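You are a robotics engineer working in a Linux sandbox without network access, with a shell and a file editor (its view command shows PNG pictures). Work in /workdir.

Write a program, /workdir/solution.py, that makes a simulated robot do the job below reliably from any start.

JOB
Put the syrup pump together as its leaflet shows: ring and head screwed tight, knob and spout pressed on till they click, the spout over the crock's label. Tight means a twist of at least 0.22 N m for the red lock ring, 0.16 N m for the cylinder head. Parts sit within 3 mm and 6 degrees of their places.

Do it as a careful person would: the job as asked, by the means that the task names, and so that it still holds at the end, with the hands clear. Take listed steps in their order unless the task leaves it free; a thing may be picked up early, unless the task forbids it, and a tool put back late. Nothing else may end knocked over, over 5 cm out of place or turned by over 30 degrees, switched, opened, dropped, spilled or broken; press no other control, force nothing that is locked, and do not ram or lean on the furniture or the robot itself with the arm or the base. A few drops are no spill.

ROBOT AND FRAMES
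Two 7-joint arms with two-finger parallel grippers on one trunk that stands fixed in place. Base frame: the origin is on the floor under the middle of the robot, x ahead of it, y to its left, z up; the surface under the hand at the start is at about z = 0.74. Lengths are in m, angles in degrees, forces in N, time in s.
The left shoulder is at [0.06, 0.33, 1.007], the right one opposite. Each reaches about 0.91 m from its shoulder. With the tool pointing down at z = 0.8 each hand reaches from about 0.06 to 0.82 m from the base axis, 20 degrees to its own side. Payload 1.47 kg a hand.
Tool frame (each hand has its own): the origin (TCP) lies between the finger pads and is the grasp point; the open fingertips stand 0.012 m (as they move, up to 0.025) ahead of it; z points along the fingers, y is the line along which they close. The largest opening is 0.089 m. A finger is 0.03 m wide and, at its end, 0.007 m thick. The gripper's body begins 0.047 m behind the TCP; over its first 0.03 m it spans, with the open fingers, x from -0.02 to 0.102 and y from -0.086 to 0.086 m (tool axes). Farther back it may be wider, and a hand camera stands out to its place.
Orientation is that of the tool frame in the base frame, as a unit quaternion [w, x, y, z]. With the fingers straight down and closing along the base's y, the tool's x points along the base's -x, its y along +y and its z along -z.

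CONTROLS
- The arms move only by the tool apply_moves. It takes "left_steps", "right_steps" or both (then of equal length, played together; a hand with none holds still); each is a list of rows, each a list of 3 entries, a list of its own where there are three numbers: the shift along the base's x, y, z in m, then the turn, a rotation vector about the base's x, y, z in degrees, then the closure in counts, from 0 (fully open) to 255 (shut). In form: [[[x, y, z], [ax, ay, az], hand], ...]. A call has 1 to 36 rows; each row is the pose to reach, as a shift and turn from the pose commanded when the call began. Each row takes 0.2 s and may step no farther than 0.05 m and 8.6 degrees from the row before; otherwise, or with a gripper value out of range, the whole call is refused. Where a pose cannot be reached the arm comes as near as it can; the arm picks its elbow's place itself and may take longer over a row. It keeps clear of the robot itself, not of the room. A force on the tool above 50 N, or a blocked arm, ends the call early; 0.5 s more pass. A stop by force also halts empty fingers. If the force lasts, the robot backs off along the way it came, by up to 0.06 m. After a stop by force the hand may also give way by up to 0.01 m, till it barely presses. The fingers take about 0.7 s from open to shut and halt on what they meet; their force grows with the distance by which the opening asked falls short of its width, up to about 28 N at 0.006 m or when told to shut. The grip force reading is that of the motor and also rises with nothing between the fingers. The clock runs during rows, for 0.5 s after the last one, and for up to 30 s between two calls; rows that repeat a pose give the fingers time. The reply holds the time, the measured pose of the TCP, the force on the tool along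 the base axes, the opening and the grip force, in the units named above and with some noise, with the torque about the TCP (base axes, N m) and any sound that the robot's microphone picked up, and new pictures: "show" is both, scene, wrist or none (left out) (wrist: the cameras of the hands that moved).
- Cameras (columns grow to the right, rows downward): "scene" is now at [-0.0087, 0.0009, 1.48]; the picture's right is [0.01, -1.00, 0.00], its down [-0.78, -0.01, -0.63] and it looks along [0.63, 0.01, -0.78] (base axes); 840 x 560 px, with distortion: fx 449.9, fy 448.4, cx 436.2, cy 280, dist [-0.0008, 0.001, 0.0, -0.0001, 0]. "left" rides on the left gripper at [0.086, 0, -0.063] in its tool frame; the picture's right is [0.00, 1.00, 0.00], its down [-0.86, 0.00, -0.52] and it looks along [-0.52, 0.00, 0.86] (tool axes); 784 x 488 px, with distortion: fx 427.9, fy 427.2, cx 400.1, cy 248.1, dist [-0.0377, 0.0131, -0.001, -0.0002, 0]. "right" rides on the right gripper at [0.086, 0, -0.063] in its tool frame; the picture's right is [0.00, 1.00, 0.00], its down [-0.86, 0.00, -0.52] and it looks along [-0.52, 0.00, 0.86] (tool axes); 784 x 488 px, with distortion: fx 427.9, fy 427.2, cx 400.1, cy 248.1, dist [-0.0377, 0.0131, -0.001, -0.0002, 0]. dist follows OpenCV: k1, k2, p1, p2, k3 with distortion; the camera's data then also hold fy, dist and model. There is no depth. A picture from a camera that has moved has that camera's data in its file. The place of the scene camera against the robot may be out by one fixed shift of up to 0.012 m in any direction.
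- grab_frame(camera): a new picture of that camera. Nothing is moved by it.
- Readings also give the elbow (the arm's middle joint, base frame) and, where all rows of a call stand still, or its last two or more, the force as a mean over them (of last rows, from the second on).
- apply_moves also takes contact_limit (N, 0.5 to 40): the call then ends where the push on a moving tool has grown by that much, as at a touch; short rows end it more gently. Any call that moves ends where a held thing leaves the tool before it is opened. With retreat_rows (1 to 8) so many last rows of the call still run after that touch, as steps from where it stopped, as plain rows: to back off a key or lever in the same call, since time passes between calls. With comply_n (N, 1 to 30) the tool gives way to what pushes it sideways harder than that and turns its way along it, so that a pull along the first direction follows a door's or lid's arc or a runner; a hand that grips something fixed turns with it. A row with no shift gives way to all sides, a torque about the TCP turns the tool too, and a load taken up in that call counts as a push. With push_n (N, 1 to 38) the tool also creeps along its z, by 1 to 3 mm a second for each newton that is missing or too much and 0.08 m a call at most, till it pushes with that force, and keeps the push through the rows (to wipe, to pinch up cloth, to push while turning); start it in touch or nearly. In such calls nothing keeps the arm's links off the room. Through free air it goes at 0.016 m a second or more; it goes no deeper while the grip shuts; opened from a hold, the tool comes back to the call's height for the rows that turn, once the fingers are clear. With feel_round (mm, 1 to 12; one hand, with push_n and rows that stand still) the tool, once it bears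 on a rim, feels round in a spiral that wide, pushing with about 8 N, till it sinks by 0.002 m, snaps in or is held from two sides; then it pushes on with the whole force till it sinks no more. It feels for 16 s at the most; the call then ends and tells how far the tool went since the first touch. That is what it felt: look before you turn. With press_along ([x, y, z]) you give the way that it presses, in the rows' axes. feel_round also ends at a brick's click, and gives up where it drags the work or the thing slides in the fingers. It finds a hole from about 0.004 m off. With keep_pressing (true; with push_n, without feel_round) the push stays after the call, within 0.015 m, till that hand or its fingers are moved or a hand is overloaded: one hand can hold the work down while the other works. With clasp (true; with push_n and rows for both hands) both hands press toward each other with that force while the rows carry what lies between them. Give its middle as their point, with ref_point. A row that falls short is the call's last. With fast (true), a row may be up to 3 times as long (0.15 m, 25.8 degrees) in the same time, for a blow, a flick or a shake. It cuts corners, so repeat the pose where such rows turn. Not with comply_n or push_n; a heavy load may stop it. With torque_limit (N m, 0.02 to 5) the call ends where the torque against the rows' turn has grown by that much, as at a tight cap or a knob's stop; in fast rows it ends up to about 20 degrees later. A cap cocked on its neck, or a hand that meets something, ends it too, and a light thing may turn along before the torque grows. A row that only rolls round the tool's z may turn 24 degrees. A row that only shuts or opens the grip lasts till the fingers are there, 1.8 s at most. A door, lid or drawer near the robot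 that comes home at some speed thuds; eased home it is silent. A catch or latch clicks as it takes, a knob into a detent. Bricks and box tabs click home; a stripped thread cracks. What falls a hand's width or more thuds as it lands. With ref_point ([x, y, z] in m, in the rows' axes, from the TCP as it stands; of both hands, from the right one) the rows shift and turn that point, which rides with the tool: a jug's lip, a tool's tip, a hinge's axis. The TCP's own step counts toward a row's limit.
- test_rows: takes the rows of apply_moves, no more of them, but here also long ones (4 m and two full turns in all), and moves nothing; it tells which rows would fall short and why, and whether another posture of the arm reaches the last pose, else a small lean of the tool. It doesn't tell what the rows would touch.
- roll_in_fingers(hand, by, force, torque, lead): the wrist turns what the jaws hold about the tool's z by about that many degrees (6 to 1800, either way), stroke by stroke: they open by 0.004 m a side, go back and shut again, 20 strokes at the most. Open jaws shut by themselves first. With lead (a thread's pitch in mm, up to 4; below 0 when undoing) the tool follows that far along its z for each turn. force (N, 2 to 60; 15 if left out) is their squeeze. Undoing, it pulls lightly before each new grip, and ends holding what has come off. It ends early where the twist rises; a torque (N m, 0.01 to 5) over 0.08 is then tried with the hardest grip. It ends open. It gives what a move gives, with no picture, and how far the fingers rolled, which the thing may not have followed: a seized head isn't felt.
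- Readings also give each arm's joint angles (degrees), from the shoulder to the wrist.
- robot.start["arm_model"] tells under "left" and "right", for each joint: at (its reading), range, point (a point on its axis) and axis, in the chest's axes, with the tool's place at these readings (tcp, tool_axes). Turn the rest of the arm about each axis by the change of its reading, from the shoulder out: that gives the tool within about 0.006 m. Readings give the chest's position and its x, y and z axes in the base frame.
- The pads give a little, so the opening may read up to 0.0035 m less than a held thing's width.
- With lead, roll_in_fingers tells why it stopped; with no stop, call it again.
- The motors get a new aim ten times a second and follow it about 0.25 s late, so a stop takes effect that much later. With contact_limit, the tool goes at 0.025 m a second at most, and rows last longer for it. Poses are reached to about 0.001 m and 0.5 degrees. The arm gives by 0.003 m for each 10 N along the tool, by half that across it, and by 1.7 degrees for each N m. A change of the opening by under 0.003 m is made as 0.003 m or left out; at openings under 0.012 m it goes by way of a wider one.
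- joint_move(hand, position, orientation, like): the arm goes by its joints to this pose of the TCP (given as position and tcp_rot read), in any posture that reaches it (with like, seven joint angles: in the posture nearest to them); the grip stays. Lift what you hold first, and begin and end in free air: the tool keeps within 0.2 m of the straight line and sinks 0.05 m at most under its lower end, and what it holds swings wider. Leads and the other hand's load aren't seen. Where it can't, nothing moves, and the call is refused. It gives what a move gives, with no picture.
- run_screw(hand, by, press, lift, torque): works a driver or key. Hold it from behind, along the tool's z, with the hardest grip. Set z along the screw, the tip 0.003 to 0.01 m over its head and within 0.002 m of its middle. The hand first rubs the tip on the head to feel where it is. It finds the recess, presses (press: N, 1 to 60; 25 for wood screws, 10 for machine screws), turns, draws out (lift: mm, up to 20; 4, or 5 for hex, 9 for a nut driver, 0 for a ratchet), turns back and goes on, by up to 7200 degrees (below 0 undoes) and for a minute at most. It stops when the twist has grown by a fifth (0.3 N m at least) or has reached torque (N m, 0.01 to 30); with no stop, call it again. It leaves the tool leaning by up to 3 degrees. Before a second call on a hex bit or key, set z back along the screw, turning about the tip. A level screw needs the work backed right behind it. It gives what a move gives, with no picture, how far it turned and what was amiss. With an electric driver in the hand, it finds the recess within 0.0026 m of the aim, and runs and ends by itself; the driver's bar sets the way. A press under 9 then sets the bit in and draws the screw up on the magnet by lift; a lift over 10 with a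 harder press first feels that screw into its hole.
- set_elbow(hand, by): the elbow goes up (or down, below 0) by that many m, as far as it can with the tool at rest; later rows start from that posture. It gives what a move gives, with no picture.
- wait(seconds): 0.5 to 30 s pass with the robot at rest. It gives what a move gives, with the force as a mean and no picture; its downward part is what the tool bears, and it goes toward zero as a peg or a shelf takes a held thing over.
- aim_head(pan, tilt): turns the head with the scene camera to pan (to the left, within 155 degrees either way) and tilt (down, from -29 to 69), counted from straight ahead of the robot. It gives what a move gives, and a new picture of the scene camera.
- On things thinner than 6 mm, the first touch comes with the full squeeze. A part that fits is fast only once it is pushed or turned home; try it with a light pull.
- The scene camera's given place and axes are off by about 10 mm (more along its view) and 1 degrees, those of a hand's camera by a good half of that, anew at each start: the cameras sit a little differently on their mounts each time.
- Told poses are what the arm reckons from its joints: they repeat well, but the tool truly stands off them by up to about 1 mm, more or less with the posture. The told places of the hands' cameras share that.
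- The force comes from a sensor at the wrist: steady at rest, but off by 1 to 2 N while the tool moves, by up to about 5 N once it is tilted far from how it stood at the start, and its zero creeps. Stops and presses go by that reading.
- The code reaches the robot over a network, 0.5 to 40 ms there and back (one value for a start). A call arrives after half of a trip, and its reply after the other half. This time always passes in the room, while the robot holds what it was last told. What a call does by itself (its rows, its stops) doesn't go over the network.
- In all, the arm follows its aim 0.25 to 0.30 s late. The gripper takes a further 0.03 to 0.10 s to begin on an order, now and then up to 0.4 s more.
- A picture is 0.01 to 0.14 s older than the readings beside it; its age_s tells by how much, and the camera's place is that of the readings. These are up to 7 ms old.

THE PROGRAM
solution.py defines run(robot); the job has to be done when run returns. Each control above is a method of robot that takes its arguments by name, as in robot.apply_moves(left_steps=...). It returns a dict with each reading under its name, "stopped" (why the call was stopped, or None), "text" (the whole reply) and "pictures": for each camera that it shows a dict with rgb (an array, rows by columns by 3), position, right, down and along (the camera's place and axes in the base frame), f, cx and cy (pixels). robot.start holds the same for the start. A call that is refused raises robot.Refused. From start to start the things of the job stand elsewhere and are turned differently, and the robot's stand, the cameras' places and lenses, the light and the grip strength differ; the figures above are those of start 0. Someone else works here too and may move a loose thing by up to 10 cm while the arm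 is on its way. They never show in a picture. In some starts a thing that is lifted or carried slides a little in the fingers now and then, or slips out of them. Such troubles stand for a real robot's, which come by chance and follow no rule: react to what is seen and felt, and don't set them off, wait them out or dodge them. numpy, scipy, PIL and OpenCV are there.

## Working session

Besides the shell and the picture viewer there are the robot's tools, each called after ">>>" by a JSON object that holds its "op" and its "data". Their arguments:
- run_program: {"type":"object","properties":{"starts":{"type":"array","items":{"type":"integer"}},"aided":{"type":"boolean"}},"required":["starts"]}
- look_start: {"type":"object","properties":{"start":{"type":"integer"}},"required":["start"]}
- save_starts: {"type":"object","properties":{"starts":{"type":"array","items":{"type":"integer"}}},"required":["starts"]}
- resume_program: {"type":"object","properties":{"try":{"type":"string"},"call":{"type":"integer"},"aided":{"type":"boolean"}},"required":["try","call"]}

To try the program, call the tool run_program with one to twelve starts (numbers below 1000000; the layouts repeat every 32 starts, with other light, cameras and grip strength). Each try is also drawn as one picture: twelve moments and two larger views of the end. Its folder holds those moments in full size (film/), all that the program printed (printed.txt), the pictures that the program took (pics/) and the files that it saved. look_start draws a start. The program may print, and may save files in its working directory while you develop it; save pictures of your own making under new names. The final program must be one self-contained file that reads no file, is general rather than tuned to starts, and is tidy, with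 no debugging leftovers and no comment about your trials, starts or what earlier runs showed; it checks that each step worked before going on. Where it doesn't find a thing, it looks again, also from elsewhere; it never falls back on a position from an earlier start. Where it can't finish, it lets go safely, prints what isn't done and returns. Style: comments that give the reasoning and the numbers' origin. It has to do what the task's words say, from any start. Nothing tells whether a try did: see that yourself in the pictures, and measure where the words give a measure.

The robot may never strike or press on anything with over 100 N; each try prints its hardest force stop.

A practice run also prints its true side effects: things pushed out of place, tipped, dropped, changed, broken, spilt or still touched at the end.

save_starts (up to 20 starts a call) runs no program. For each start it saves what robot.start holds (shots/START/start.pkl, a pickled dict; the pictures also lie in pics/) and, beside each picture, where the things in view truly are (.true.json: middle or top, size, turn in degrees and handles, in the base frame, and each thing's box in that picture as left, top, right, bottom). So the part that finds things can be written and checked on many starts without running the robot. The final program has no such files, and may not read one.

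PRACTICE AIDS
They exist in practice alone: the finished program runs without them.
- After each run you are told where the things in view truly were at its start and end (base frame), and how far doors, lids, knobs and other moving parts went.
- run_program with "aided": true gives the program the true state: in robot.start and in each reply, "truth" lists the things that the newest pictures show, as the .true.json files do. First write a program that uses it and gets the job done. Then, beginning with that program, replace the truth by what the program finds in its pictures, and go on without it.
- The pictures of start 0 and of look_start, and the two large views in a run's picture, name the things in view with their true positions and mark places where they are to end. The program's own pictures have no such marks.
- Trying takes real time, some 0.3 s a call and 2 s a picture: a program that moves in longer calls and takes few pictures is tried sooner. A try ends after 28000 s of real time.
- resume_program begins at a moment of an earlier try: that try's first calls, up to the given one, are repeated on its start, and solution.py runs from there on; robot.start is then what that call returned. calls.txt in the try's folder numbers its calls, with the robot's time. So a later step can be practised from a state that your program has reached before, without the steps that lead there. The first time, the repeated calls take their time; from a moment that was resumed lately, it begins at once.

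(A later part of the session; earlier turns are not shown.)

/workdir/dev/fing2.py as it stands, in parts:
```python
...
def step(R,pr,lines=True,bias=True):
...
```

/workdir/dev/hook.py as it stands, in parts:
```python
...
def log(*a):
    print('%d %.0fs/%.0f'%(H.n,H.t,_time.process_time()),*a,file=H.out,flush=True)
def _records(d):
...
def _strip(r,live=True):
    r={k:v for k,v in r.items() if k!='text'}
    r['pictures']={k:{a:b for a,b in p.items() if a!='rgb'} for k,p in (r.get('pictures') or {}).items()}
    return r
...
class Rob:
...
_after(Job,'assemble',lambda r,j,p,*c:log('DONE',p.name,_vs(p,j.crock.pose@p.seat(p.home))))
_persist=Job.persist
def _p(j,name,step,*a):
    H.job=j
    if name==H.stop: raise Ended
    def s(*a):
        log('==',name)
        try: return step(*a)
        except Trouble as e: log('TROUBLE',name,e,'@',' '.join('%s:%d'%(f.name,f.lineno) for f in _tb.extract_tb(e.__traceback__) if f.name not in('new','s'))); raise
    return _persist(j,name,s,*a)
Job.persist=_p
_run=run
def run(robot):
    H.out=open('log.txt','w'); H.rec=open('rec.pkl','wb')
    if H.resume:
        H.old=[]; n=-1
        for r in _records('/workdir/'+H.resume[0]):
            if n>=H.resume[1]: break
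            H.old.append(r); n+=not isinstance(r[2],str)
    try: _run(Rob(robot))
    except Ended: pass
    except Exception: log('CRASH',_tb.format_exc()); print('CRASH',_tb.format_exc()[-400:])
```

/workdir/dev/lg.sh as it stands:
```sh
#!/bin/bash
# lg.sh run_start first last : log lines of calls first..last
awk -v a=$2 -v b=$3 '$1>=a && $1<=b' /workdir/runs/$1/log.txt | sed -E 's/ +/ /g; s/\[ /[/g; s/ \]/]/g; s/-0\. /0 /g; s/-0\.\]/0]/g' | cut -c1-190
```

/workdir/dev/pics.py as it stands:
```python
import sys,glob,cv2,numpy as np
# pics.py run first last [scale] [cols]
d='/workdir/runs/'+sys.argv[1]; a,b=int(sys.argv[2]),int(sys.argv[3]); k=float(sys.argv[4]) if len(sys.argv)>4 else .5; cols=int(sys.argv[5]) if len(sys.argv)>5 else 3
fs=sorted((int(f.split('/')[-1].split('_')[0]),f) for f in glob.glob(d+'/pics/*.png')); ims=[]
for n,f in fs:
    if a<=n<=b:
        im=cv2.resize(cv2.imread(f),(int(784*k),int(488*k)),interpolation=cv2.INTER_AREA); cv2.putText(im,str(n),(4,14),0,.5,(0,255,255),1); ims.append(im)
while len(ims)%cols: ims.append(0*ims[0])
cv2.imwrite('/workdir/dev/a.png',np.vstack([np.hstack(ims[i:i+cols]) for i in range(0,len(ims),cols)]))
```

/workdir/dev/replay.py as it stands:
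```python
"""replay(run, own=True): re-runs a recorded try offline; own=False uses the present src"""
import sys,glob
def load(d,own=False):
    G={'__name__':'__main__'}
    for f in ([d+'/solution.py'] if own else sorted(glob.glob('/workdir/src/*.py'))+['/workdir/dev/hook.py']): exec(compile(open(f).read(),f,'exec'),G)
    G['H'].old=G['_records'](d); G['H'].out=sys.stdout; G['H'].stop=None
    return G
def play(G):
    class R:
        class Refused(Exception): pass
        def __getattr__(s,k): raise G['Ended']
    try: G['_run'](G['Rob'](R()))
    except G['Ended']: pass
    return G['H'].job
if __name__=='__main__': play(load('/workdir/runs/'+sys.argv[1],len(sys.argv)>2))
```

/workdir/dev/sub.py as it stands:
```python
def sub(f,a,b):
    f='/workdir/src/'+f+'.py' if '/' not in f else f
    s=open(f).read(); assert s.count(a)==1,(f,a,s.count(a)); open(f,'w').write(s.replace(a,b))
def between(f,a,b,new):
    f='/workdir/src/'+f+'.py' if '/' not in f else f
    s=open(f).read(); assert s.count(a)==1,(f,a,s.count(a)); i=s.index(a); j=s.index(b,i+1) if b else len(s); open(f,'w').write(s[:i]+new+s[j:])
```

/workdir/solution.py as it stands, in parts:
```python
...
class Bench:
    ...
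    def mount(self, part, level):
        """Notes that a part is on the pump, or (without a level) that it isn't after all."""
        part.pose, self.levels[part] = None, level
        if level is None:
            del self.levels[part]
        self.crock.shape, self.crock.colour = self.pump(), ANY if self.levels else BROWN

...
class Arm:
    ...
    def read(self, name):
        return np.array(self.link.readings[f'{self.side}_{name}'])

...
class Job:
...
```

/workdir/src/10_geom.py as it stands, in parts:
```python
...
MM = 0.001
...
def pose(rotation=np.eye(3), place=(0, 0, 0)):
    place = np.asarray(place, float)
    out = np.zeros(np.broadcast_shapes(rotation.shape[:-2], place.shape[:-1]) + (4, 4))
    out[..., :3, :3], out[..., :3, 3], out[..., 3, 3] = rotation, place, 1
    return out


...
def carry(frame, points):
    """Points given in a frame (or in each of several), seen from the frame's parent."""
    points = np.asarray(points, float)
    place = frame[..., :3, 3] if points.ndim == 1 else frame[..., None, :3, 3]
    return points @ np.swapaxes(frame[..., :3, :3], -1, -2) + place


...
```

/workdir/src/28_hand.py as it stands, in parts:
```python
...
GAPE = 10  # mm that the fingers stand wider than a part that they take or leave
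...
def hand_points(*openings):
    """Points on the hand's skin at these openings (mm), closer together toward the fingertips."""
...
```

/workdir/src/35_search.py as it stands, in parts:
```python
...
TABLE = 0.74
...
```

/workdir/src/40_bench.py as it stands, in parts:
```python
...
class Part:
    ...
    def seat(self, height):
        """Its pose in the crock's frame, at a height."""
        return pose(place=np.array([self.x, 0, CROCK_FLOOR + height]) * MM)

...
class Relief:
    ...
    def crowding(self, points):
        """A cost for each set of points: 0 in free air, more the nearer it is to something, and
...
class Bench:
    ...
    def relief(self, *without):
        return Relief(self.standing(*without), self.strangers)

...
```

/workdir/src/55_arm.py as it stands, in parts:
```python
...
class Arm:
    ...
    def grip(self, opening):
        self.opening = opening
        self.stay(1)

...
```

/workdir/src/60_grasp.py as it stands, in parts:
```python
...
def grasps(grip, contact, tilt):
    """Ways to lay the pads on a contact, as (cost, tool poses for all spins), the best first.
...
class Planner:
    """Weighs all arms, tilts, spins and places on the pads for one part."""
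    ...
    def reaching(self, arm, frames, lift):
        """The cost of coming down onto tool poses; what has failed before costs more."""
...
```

```bash
cd /workdir && dev/lg.sh 023_start9 122 150; echo; dev/lg.sh 023_start9 313 330; echo; dev/lg.sh 023_start19 76 112; echo; dev/lg.sh 023_start19 220 325 | grep -E "turn|push"; dev/lg.sh 023_start19 362 393; dev/lg.sh 023_start19 478 506;  dev/lg.sh 023_start19 727 750
```

```text
128 204s/54 measure cover m0.63 [0.659 0.351 0.748] hd177.3 ln0.0 err[-0.9 -1.5 0.2] true hd178 ln0
128 204s/54 plan 5.9 left pad[0. 0. 18.] pick hd-93 ln0 place hd-84 ln0
131 211s/55 touches take False [-0.2 0.3 0.8] [-0.2 -0.2 0.5]
133 212s/55 fit check_still m0.58 [-0.3 0.2 0.1] [0.5 0.1 0.3]
135 215s/55 STOP stopped in row 8 (left hand): the held thing left the tool; the commanded pose is now the measured one
135 215s/55 TROUBLE cover it slipped out of the fingers @ assemble:1965 take:1731 move:1286 follow:1280 act:1265
138 218s/55 == cover
148 233s/56 find cover m0.58 [0.657 0.35 0.747] hd177.6 ln0.0 err[-0.4 -1.7 -0.8] true hd178 ln0
148 233s/56 plan 5.9 left pad[0. 0. 18.] pick hd88 ln0 place hd96 ln0

313 521s/75 DONE small ball [0.524 0.068 0.859] hd-174.8 ln0.0 err[0.8 -1.2 0] true hd59 ln5
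313 521s/75 == large ball
313 521s/75 plan 4.8 right pad[0. 0. 18.] pick hd45 ln0 place hd-70 ln0
322 532s/76 measure large ball m0.51 [0.683 -0.1 0.758] hd-0.2 ln0.0 err[1.1 -1.5 1.] true hd120 ln0
322 532s/76 plan 5.2 right pad[5. 0. 18.] pick hd45 ln0 place hd-70 ln0
325 539s/76 touches take False [0 0 -0.2] [0.4 -0.4 0.5]
327 540s/76 fit check_still m0.65 [0 0. 0] [-0.4 0.4 1.1]
329 543s/76 taken w 0.0187 28.1
329 543s/76 TROUBLE large ball the arm finds no room there @ assemble:1966 put_on:1789 look_closely:1427 cheapest:844

84 149s/52 measure pump body m0.43 [0.645 0.255 0.805] hd-177.9 ln0.0 err[0.3 0.4 1.] true hd-178 ln0
84 149s/52 plan 0.5 left pad[0. 0. 12.] pick hd92 ln0 place hd92 ln0
87 155s/52 touches take False [0.2 0.6 -0.6] [0.3 -0.1 0.1]
89 156s/52 fit check_still m0.48 [0.1 -0.2 0.] [-0.3 -0.1 -0.1]
91 160s/52 taken w 0.0379 27.9
93 162s/52 STOP stopped in row 1 (left hand): the held thing left the tool; the commanded pose is now the measured one
93 162s/52 TROUBLE pump body it slipped out of the fingers @ assemble:1966 put_on:1789 look_closely:1429 go:1357 move:1286 follow:1280 act:1265
96 166s/52 == pump body
106 177s/54 find pump body m0.47 [0.691 0.243 0.805] hd178.7 ln0.0 err[0.5 0.3 0.9] true hd179 ln0
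106 177s/54 plan 1.2 left pad[0. 0. 12.] pick hd104 ln15 place hd107 ln15

224 358s/78 turn False 8 left -0 z0.8727 [-0.8 0.1 0.2] [-0.1 -0.01 0.] wound 0
228 366s/78 turn False 12 left 0 z0.8727 [2.1 -0.6 2.6] [-0.07 0.01 -0.01] wound 55.83797286477099
232 376s/78 turn False 12 left -0 z0.8717 [1.6 0.3 0.] [-0.06 0. 0.] wound 143.9298228223817
236 382s/78 turn True 12 left -87 z0.8722 [-0.1 1.7 0.4] [-0.11 -0.1 -0.02] wound 231.87671217402442
240 388s/78 push 13.5 [0.621 0.119 0.872] [-2.8 1. 12.1]
241 392s/78 turn False 20 left -0 z0.8721 [-4.4 2.8 12.3] [-0.01 -0.02 0.06] wound None
243 396s/78 turn False 12 left -0 z0.8716 [0.2 1.3 4.5] [-0.03 -0.02 0.03] wound 233.19139741396305
247 405s/78 turn False 12 left -0 z0.8695 [0.6 0.3 0.] [-0.04 0.01 0.] wound 321.1382022721876
251 412s/78 turn True 12 left -88 z0.8705 [-0.7 0.9 0.1] [-0.12 -0.06 -0.01] wound 409.08486814461565
255 418s/78 push 11.0 [0.621 0.119 0.871] [-4.5 2. 10.5]
256 422s/78 turn False 20 left 0 z0.8706 [-1.9 2. 9.3] [0.05 -0.04 0.04] wound None
258 426s/78 turn False 12 left -0 z0.8702 [1.1 0.4 2.7] [-0.08 -0.04 0.04] wound 409.5274013466276
262 433s/78 turn True 12 left -88 z0.8709 [0. 0.6 0.5] [-0.06 0. -0.02] wound 497.36547426577516
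266 439s/78 push 11.0 [0.621 0.119 0.87] [-3.6 2.2 10.1]
267 443s/78 turn False 20 left 0 z0.8701 [-3.2 1.1 9.6] [0.03 -0.02 0.05] wound None
269 448s/78 turn False 12 left 0 z0.8700 [1. 0.4 0.9] [-0.35 0.14 0.02] wound 497.3991012472065
273 454s/78 turn True 12 left -87 z0.8695 [0.8 1.5 0.] [-0.11 0.04 -0.04] wound 585.4909512048172
277 460s/78 push 11.2 [0.621 0.119 0.87] [-3.1 2.5 10.3]
278 465s/78 turn False 20 left -0 z0.8692 [-2.5 0.7 9.5] [0.05 0.17 0.04] wound None
280 469s/78 turn False 12 left 0 z0.8692 [1.7 0.8 0.] [-0.16 0. 0.03] wound 586.8057169143705
284 478s/78 turn False 12 left 0 z0.8694 [0.3 0. 0.5] [-0.12 -0.02 0.01] wound 674.8968342842483
288 486s/78 turn False 12 left -0 z0.8678 [0.8 0.4 -0.1] [-0.13 -0.04 0.01] wound 762.9885837487772
292 495s/78 turn False 12 left 0 z0.8683 [1.7 -0.6 2.5] [-0.11 -0.02 0.03] wound 850.8266177539934
296 502s/78 turn True 37 left -90 z0.8684 [1.1 1.2 -0.1] [-0.12 -0.02 -0.02] wound 938.9184285864123
300 508s/78 push 11.0 [0.622 0.119 0.868] [-3.5 2.1 11.1]
301 512s/78 turn False 20 left -0 z0.8675 [-1.8 1.6 10.1] [0.04 0.01 0.05] wound None
304 522s/78 turn False 37 left 0 z0.8670 [0.3 0.7 0.7] [-0.41 -0.01 0.02] wound 939.1048259166424
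309 534s/78 turn True 37 left -38 z0.8672 [1. 2.4 0.1] [-0.12 0.02 -0.13] wound 1029.2246881079516
313 540s/78 push 10.9 [0.62 0.121 0.867] [-3.3 1.6 10.9]
314 543s/78 turn True 20 left -9 z0.8669 [-1. 1.1 0.4] [-0.12 -0.08 -0.09] wound None
362 604s/80 DONE small ball [0.535 0.12 0.859] hd-178.2 ln0.0 err[-0.1 -0.6 0] true hd61 ln2
362 604s/80 == large ball
362 604s/81 plan 4.8 left pad[5. 0 21.] pick hd-150 ln15 place hd32 ln15
371 620s/81 measure large ball m0.49 [0.72 0.031 0.749] hd-0.6 ln0.0 err[-0.5 0.6 0.5] true hd-141 ln0
371 620s/81 plan 4.0 left pad[-5. 0. 21.] pick hd-61 ln15 place hd92 ln15
375 628s/81 touches take True [-0.1 0.3 7.2] [-0.3 0.8 0.8]
375 628s/81 TROUBLE large ball the fingers came down on something @ assemble:1965 take:1720
377 630s/81 == large ball
377 630s/82 plan 4.8 left pad[5. 0 21.] pick hd-151 ln15 place hd32 ln15
384 638s/82 measure large ball m0.53 [0.721 0.031 0.749] hd-0.2 ln0.0 err[-0.3 0.8 -0.4] true hd-141 ln0
384 638s/82 plan 4.8 left pad[9. 0. 21.] pick hd-150 ln30 place hd62 ln30
388 647s/83 touches take False [0.4 -0.3 -0.3] [0.4 0.2 0.4]
390 648s/83 fit check_still m0.59 [0. 0 0] [0.7 0.4 0.3]
392 652s/83 taken w 0.0187 27.8
393 655s/83 REFUSED joint_move it found no way there; nothing moved
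393 655s/83 TROUBLE large ball joint_move was refused: it found no way there; nothing moved @ assemble:1966 put_on:1789 look_closely:1429 go:1360 act:1262 call:1199
478 779s/88 DONE spring [0.625 0.127 0.805] hd-175.7 ln0.0 err[0.6 1.9 0.] true hd141 ln0
478 779s/88 == plunger
478 779s/88 plan 0.5 left pad[0. 0. 13.] pick hd39 ln0 place hd-26 ln0
485 787s/89 measure plunger m0.58 [0.55 -0.048 0.796] hd99.2 ln0.0 err[0.4 0 1.2] true hd-110 ln0
485 787s/89 plan 0.5 left pad[0. 0. 13.] pick hd-141 ln0 place hd-56 ln0
492 796s/89 measure plunger m0.64 [0.55 -0.048 0.796] hd-75.7 ln0.0 err[-0.1 0.3 0.9] true hd-110 ln0
492 796s/89 plan 0.5 left pad[0. 0. 13.] pick hd74 ln0 place hd-26 ln0
499 807s/90 measure plunger m0.53 [0.55 -0.048 0.796] hd132.3 ln0.0 err[0.2 -0.1 0.6] true hd-110 ln0
499 807s/90 plan 0.5 left pad[0. 0. 13.] pick hd-123 ln0 place hd-71 ln0
506 816s/90 measure plunger m0.59 [0.55 -0.048 0.796] hd-69.7 ln0.0 err[-0.2 0.2 1.] true hd-110 ln0
506 816s/90 plan 0.5 left pad[0. 0. 13.] pick hd65 ln0 place hd-41 ln0
506 816s/90 TROUBLE plunger its place couldn't be made out @ assemble:1965 take:1714
727 1196s/117 measure crock m0.44 [0.582 0.123 0.79] hd-176.3 ln0.1 err[-2.5 -0.3 0.4] true hd-177 ln0
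727 1196s/117 fit confirm m0.53 [-0.2 0.5 0.] [0.1 -0.2 0.3]
727 1196s/117 DONE cylinder head [0.622 0.125 0.872] hd-176.3 ln0.1 err[-0.5 0.3 -0.5] true hd40 ln0
727 1196s/117 == collar
727 1196s/119 plan 6.5 left pad[0. 0. 20.] pick hd-163 ln0 place hd-11 ln0
737 1211s/119 measure collar m0.62 [0.452 0.058 0.746] hd-173.8 ln0.0 err[-0.4 0.9 0.4] true hd36 ln0
737 1211s/120 plan 6.3 left pad[0. 0. 20.] pick hd-174 ln0 place hd-131 ln0
740 1217s/120 touches take False [-0.1 -0.3 0.3] [0.2 0.4 -0.5]
742 1218s/120 fit check_still m0.01 [0. 0 0] [-0.1 0.3 0]
742 1218s/120 TROUBLE collar the collar is no longer where it was @ assemble:1965 take:1722 check_still:1658
744 1221s/120 == collar
744 1221s/121 plan 6.7 left pad[0. 0. 20.] pick hd-144 ln0 place hd-131 ln0
```

```bash
cd /workdir && export OMP_NUM_THREADS=1 && cat > /tmp/s.py <<'E'
import sys,io
sys.path.insert(0,'/workdir/dev'); import replay
import numpy as np, cv2
ims=[]
for r in sys.argv[1:]:
    G=replay.load('/workdir/runs/'+r); G['H'].stop='label'; G['H'].out=io.StringIO()
    j=replay.play(G)
    b=j.bench; TABLE=G['TABLE']
    r=b.relief(); im=np.zeros(r.SIZE+(3,),np.uint8); im[...,1]=np.where(r.heights>TABLE+.001,70+np.clip((r.heights-TABLE)*1500,0,185),0)
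    im[...,2]=np.where(b.strangers>0,70+np.clip((b.strangers-TABLE)*1500,0,185),0); im[...,0]=np.clip((b.strangers-TABLE-.12)*1500,0,255)
    ims.append(im[::-1,::-1][:480,30:-30].copy())
cv2.imwrite('/workdir/dev/a.png',np.hstack(ims))
E
time python /tmp/s.py 023_start9 023_start0
```

```text
real	1m37.721s
user	1m33.496s
sys	0m3.961s
```

View /workdir/dev/a.png

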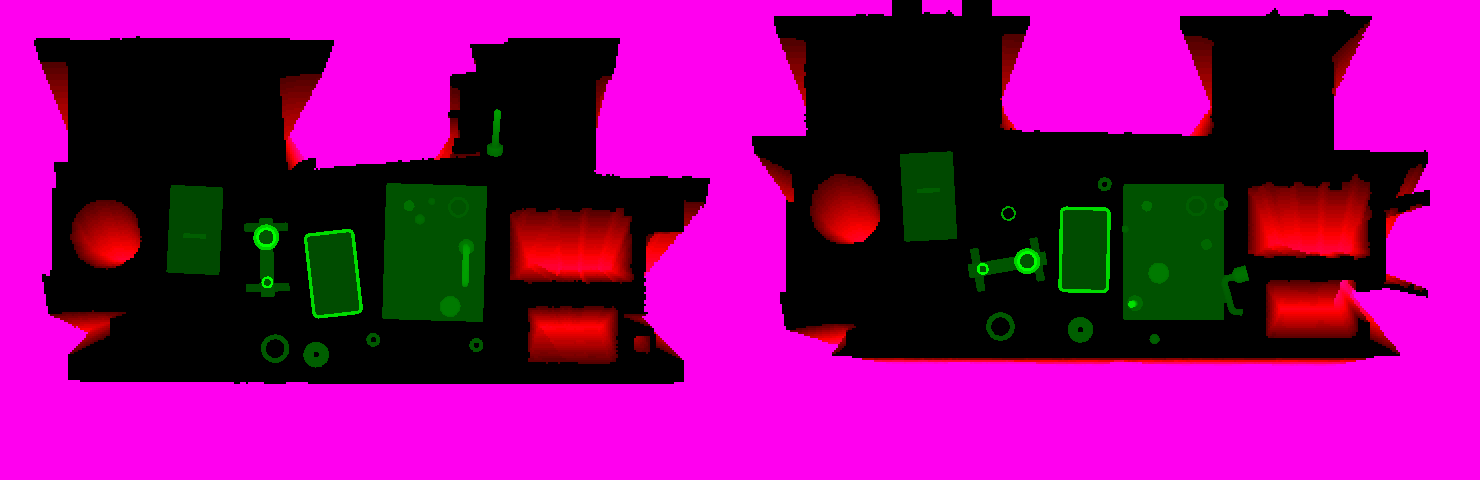

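```bash
cd /workdir && python - <<'E'
exec(open('dev/sub.py').read())
h='/workdir/dev/hook.py'
between(h,"_persist=Job.persist",None,'''_persist=Job.persist
def _snap(j):
    b=j.bench
    return dict(n=H.n,k=H.k,i=H.rob.i,poses=[t.pose for t in b.things],levels={b.things.index(p):v for p,v in b.levels.items()},strangers=b.strangers[::2,::2].astype(np.float32),
        arms=[(a.camera,a.grey,a.opening) for a in j.arms],arm=j.arms.index(j.arm),clicks=j.link.clicks,readings=_strip(j.link.readings),all=getattr(H,'all',[]))
def _restore(j,s):
    b=j.bench
    for t,p in zip(b.things,s['poses']): t.pose=p
    for i,v in s['levels'].items(): b.mount(b.things[i],v)
    b.strangers=np.kron(s['strangers'],np.ones((2,2),np.float32))
    for a,v in zip(j.arms,s['arms']): a.camera,a.grey,a.opening=v
    j.arm=j.arms[s['arm']]; j.link.clicks=s['clicks']; j.link.readings.update(s['readings']); H.n=s['n']; H.all=s['all']; H.rob.i=s['i']
H.k=-1; H.state=None
def _p(j,name,step,*a):
    H.job=j; H.k+=1
    if H.state and H.k<H.state['k']: return True
    if H.state and H.k==H.state['k']:
        _restore(j,H.state)
    elif H.rec and H.k: _pk.dump(_snap(j),open('snap%d.pkl'%H.n,'wb'))
    if name==H.stop: raise Ended
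    def s(*a):
        log('==',name)
        try: return step(*a)
        except Trouble as e: log('TROUBLE',name,e,'@',' '.join(f.name for f in _tb.extract_tb(e.__traceback__) if f.name not in('new','s','act','follow','call'))); raise
    return _persist(j,name,s,*a)
Job.persist=_p
_run=run
def run(robot):
    H.out=open('log.txt','w'); H.rec=open('rec.pkl','wb')
    if H.resume:
        d='/workdir/runs/'+H.resume[0]; H.state=_pk.load(open(d+'/snap%d.pkl'%H.resume[1],'rb')); H.old=_records(d)[:1]; H.state['i']=0
        _pk.dump(H.state,open('snap%d.pkl'%H.resume[1],'wb'))
    H.rob=Rob(robot)
    try: _run(H.rob)
    except Ended: pass
    except Exception: log('CRASH',_tb.format_exc()); print('CRASH',_tb.format_exc()[-200:])
    import resource; log('END memory',resource.getrusage(resource.RUSAGE_SELF).ru_maxrss//1024)
''')
open('/workdir/dev/replay.py','w').write('''"""replay.py NNN_startS [call of a snapshot] [own]: re-runs a recorded try offline with the present src"""
import sys,glob,pickle,os
def load(d,n=0,own=False):
    d='/workdir/runs/'+d; G={'__name__':'__main__'}
    for f in ([d+'/solution.py'] if own else sorted(glob.glob('/workdir/src/*.py'))+['/workdir/dev/hook.py']): exec(compile(open(f).read(),f,'exec'),G)
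    H=G['H']; H.old=G['_records'](d); H.out=sys.stdout; H.stop=None
    if n: H.state=pickle.load(open(d+'/snap%d.pkl'%n,'rb'))
    return G
def play(G):
    class R:
        class Refused(Exception): pass
        def __getattr__(s,k): raise G['Ended']
    G['H'].rob=G['Rob'](R())
    try: G['_run'](G['H'].rob)
    except G['Ended']: pass
    return G['H'].job
def at(d,n):
    """the job as it stood at a snapshot"""
    G=load(d,n); G['_persist']=lambda *a:(_ for _ in ()).throw(G['Ended']); return G,play(G)
if __name__=='__main__': play(load(sys.argv[1],int(sys.argv[2]) if len(sys.argv)>2 else 0,len(sys.argv)>3))
''')
E
export OMP_NUM_THREADS=1 OPENBLAS_NUM_THREADS=1; cat > /tmp/s.py <<'E'
import sys,io,os
sys.path.insert(0,'/workdir/dev'); import replay
r=sys.argv[1]; os.chdir('/workdir/runs/'+r)
G=replay.load(r); G['H'].out=io.StringIO(); G['H'].rec=open('/dev/null','wb')
try: replay.play(G)
except Exception as e: print(e)
E
(python /tmp/s.py 023_start0; python /tmp/s.py 023_start9) & python /tmp/s.py 023_start19; wait; ls runs/023_start0 runs/023_start19
```

```text
lock ring: apply_moves was refused: row 1 steps farther than a row can; nothing moved
cylinder head: the arm finds no room there
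cylinder head: apply_moves was refused: row 1 steps farther than a row can; nothing moved
collar: no hand can get at it
collar: no hand can get at it
collar: no hand can get at it
collar: no hand can get at it
collar: no hand can get at it
collar: no hand can get at it
collar: no hand can get at it
Not done: collar, collar, knob, spout
pump body: it slipped out of the fingers
large ball: the fingers came down on something
large ball: joint_move was refused: it found no way there; nothing moved
plunger: its place couldn't be made out
plunger: its place couldn't be made out
plunger: its place couldn't be made out
cylinder head: apply_moves was refused: row 1 steps farther than a row can; nothing moved
collar: the collar is no longer where it was
The pump is together.
cover: it slipped out of the fingers
large ball: the arm finds no room there
large ball: the arm finds no room there
large ball: the arm finds no room there
large ball: the arm finds no room there
large ball: the arm finds no room there
large ball: the fingers came down on something
large ball: the arm finds no room there
'NoneType' object has no attribute 'start'
runs/023_start0:
calls.txt
film
film.png
log.txt
pics
printed.txt
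rec.pkl
snap121.pkl
snap162.pkl
snap281.pkl
snap320.pkl
snap358.pkl
snap394.pkl
snap438.pkl
snap569.pkl
snap642.pkl
snap644.pkl
snap70.pkl
snap75.pkl
solution.py

runs/023_start19:
calls.txt
film
film.png
log.txt
pics
printed.txt
rec.pkl
snap150.pkl
snap191.pkl
snap324.pkl
snap362.pkl
snap439.pkl
snap478.pkl
snap629.pkl
snap68.pkl
snap727.pkl
snap75.pkl
snap794.pkl
snap838.pkl
snap919.pkl
snap981.pkl
solution.py
```

```bash
cd /workdir && export OMP_NUM_THREADS=1 OPENBLAS_NUM_THREADS=1; cat > /tmp/s.py <<'E'
import sys,io,os
sys.path.insert(0,'/workdir/dev'); import replay
G,j=replay.at('023_start0',569); globals().update(G)
b=j.bench
for part in b.parts[8:10]:
    relief=b.relief(part); P=Planner(j.arms,relief,[]); goal=j.crock.pose@part.seat(134); grip=part.grip
    print(part.pose[:3,3],goal[:3,3])
    hand=hand_points(grip.width, grip.width + GAPE)
    for tilt in (-45,-30,-15,0,15,30,45,60):
        ways=grasps(grip,np.array([0,0,7])*MM,tilt)
        if not ways: print(tilt,'none'); continue
        for arm in j.arms:
            t=P.reaching(arm,part.pose@ways[0][1],60); g=P.reaching(arm,goal@ways[0][1],85)
            print(tilt,arm.side,len(ways),'reach',t.min().round(1),g.min().round(1),'crowd',[((t+relief.crowding(carry(part.pose@f,hand))).min().round(1),(g+relief.crowding(carry(goal@f,hand))).min().round(1)) for c,f in ways])
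E
python /tmp/s.py | sed 's/np.float64//g'; grep -n "^37[0-9] \|^36[0-9] " runs/023_start19/calls.txt | cut -c1-150 | head -20; ls runs/023_start19/pics | wc -l; du -sh runs/023_start19; df -h /workdir | tail -1
```

```text
[0.75 0.01 0.74] [0.661 0.047 0.88 ]
-45 left 2 reach 3.4 1.8 crowd [((inf), (inf)), ((inf), (inf))]
-45 right 2 reach 4.2 1.8 crowd [((inf), (inf)), ((inf), (inf))]
-30 left 2 reach 2.4 0.8 crowd [((inf), (2.3)), ((inf), (2.3))]
-30 right 2 reach 2.8 0.8 crowd [((inf), (2.3)), ((inf), (2.3))]
-15 left 4 reach 8.5 0.2 crowd [((inf), (1.7)), ((inf), (1.7)), ((inf), (1.7)), ((inf), (1.7))]
-15 right 4 reach 13.3 2.7 crowd [((inf), (4.2)), ((inf), (4.2)), ((inf), (4.2)), ((inf), (4.2))]
0 left 12 reach inf 3.1 crowd [((inf), (4.6)), ((inf), (4.6)), ((inf), (4.6)), ((inf), (4.6)), ((inf), (4.6)), ((inf), (4.6)), ((inf), (4.6)), ((inf), (4.6)), ((inf), (4.6)), ((inf), (4.6)), ((inf), (4.6)), ((inf), (4.6))]
0 right 12 reach inf inf crowd [((inf), (inf)), ((inf), (inf)), ((inf), (inf)), ((inf), (inf)), ((inf), (inf)), ((inf), (inf)), ((inf), (inf)), ((inf), (inf)), ((inf), (inf)), ((inf), (inf)), ((inf), (inf)), ((inf), (inf))]
15 left 4 reach 5.5 0.2 crowd [((inf), (1.7)), ((inf), (1.7)), ((inf), (1.7)), ((inf), (1.7))]
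15 right 4 reach 8.4 0.8 crowd [((inf), (2.3)), ((inf), (2.3)), ((inf), (2.3)), ((inf), (2.3))]
30 left 2 reach 2.3 0.7 crowd [((inf), (2.2)), ((inf), (2.2))]
30 right 2 reach 2.3 0.7 crowd [((inf), (2.2)), ((inf), (2.2))]
45 left 2 reach 3.4 1.8 crowd [((inf), (3.3)), ((inf), (3.3))]
45 right 2 reach 4.2 1.7 crowd [((inf), (3.2)), ((inf), (3.2))]
60 left 2 reach 5.9 3.2 crowd [((inf), (4.7)), ((inf), (4.7))]
60 right 2 reach 5.4 3.3 crowd [((inf), (4.8)), ((inf), (4.8))]
[ 0.711 -0.224  0.748] [0.661 0.047 0.88 ]
-45 left 2 reach 11.8 1.8 crowd [((inf), (inf)), ((inf), (inf))]
-45 right 2 reach 1.8 1.8 crowd [((inf), (inf)), ((inf), (inf))]
-30 left 2 reach inf 0.8 crowd [((inf), (2.3)), ((inf), (2.3))]
-30 right 2 reach 0.8 0.8 crowd [((0.8), (2.3)), ((0.8), (2.3))]
-15 left 4 reach inf 0.2 crowd [((inf), (1.7)), ((inf), (1.7)), ((inf), (1.7)), ((inf), (1.7))]
-15 right 4 reach 0.2 2.7 crowd [((0.2), (4.2)), ((0.2), (4.2)), ((0.2), (4.2)), ((0.2), (4.2))]
0 left 12 reach inf 3.1 crowd [((inf), (4.6)), ((inf), (4.6)), ((inf), (4.6)), ((inf), (4.6)), ((inf), (4.6)), ((inf), (4.6)), ((inf), (4.6)), ((inf), (4.6)), ((inf), (4.6)), ((inf), (4.6)), ((inf), (4.6)), ((inf), (4.6))]
0 right 12 reach 0.0 inf crowd [((0.4), (inf)), ((0.0), (inf)), ((0.0), (inf)), ((0.4), (inf)), ((0.0), (inf)), ((0.0), (inf)), ((0.0), (inf)), ((0.0), (inf)), ((0.0), (inf)), ((0.0), (inf)), ((0.0), (inf)), ((0.0), (inf))]
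15 left 4 reach inf 0.2 crowd [((inf), (1.7)), ((inf), (1.7)), ((inf), (1.7)), ((inf), (1.7))]
15 right 4 reach 0.2 0.8 crowd [((0.2), (2.3)), ((0.2), (2.3)), ((0.2), (2.3)), ((0.2), (2.3))]
30 left 2 reach inf 0.7 crowd [((inf), (2.2)), ((inf), (2.2))]
30 right 2 reach 0.8 0.7 crowd [((0.8), (2.2)), ((0.8), (2.2))]
45 left 2 reach 10.6 1.8 crowd [((11.8), (3.3)), ((11.8), (3.3))]
45 right 2 reach 1.8 1.7 crowd [((2.2), (3.2)), ((2.2), (3.2))]
60 left 2 reach 11.6 3.2 crowd [((16.6), (4.7)), ((16.6), (4.7))]
60 right 2 reach 3.9 3.3 crowd [((7.3), (4.8)), ((7.2), (4.8))]
360:360 602.8 s apply_moves
361:361 603.8 s wait
362:362 603.8 s grab_frame
363:363 608.6 s joint_move
364:364 609.4 s apply_moves
365:365 614.2 s joint_move
366:366 615.2 s apply_moves
367:367 616.2 s wait
368:368 616.3 s grab_frame
369:369 619.1 s apply_moves
370:370 620.1 s wait
371:371 620.1 s grab_frame
372:372 622.0 s apply_moves
373:373 623.5 s apply_moves
374:374 626.4 s apply_moves
375:375 627.6 s apply_moves
376:376 629.0 s apply_moves
377:377 630.1 s apply_moves
378:378 631.7 s apply_moves
379:379 633.3 s apply_moves
330
93M	runs/023_start19
/dev/vda        252G  3.2G   79G   4% /
```

```bash
cd /workdir && export OMP_NUM_THREADS=1 OPENBLAS_NUM_THREADS=1; cat > /tmp/s.py <<'E'
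import sys,io,os,pickle
sys.path.insert(0,'/workdir/dev'); import replay
G,j=replay.at('023_start0',70); globals().update(G)
TR=pickle.load(open('/workdir/dev/truth.pkl','rb'))
print(j.bench.parts[-1].pose)
for t in TR[0]:
    if 'spout' in t['name'] or 'leaflet' in t['name']: print(t)
print([ (s,len(TR[s]),sum(t['name']=='syrup pump leaflet' for t in TR[s])) for s in TR])
print([t['name'] for t in TR[0]])
E
python /tmp/s.py; python dev/pics.py 023_start9 1 200 0.5 4
```

```text
[[-0.957 -0.117 -0.265  0.573]
 [-0.265 -0.016  0.964 -0.274]
 [-0.117  0.993 -0.016  0.755]
 [ 0.     0.     0.     1.   ]]
{'name': 'pump spout', 'centre': [0.535, -0.257, 0.751], 'size': [0.03, 0.094, 0.056], 'yaw': -162.0, 'tilt': 90, 'foot_top_z': [0.73, 0.771], 'box': [272, 177, 329, 278]}
[(0, 16, 0), (1, 16, 0), (2, 16, 0), (3, 16, 0), (4, 14, 0), (5, 16, 0), (6, 16, 0), (7, 16, 0), (8, 13, 0), (9, 16, 0), (10, 16, 0), (11, 16, 0), (12, 16, 0), (13, 16, 0), (14, 16, 0), (15, 14, 0), (16, 16, 0), (17, 16, 0), (18, 15, 0), (19, 16, 0), (20, 16, 0), (21, 16, 0), (22, 16, 0), (23, 16, 0), (24, 16, 0), (25, 13, 0), (26, 14, 0), (27, 16, 0), (28, 16, 0), (29, 16, 0), (30, 16, 0), (31, 16, 0)]
['syrup crock', 'pump body', 'crock cover', 'large valve ball', 'small valve ball', 'pump spring', 'plunger', 'portion collar', 'portion collar', 'red lock ring', 'cylinder head', 'pump knob', 'pump spout', 'drying board', 'crumb pan', 'black roller']
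```

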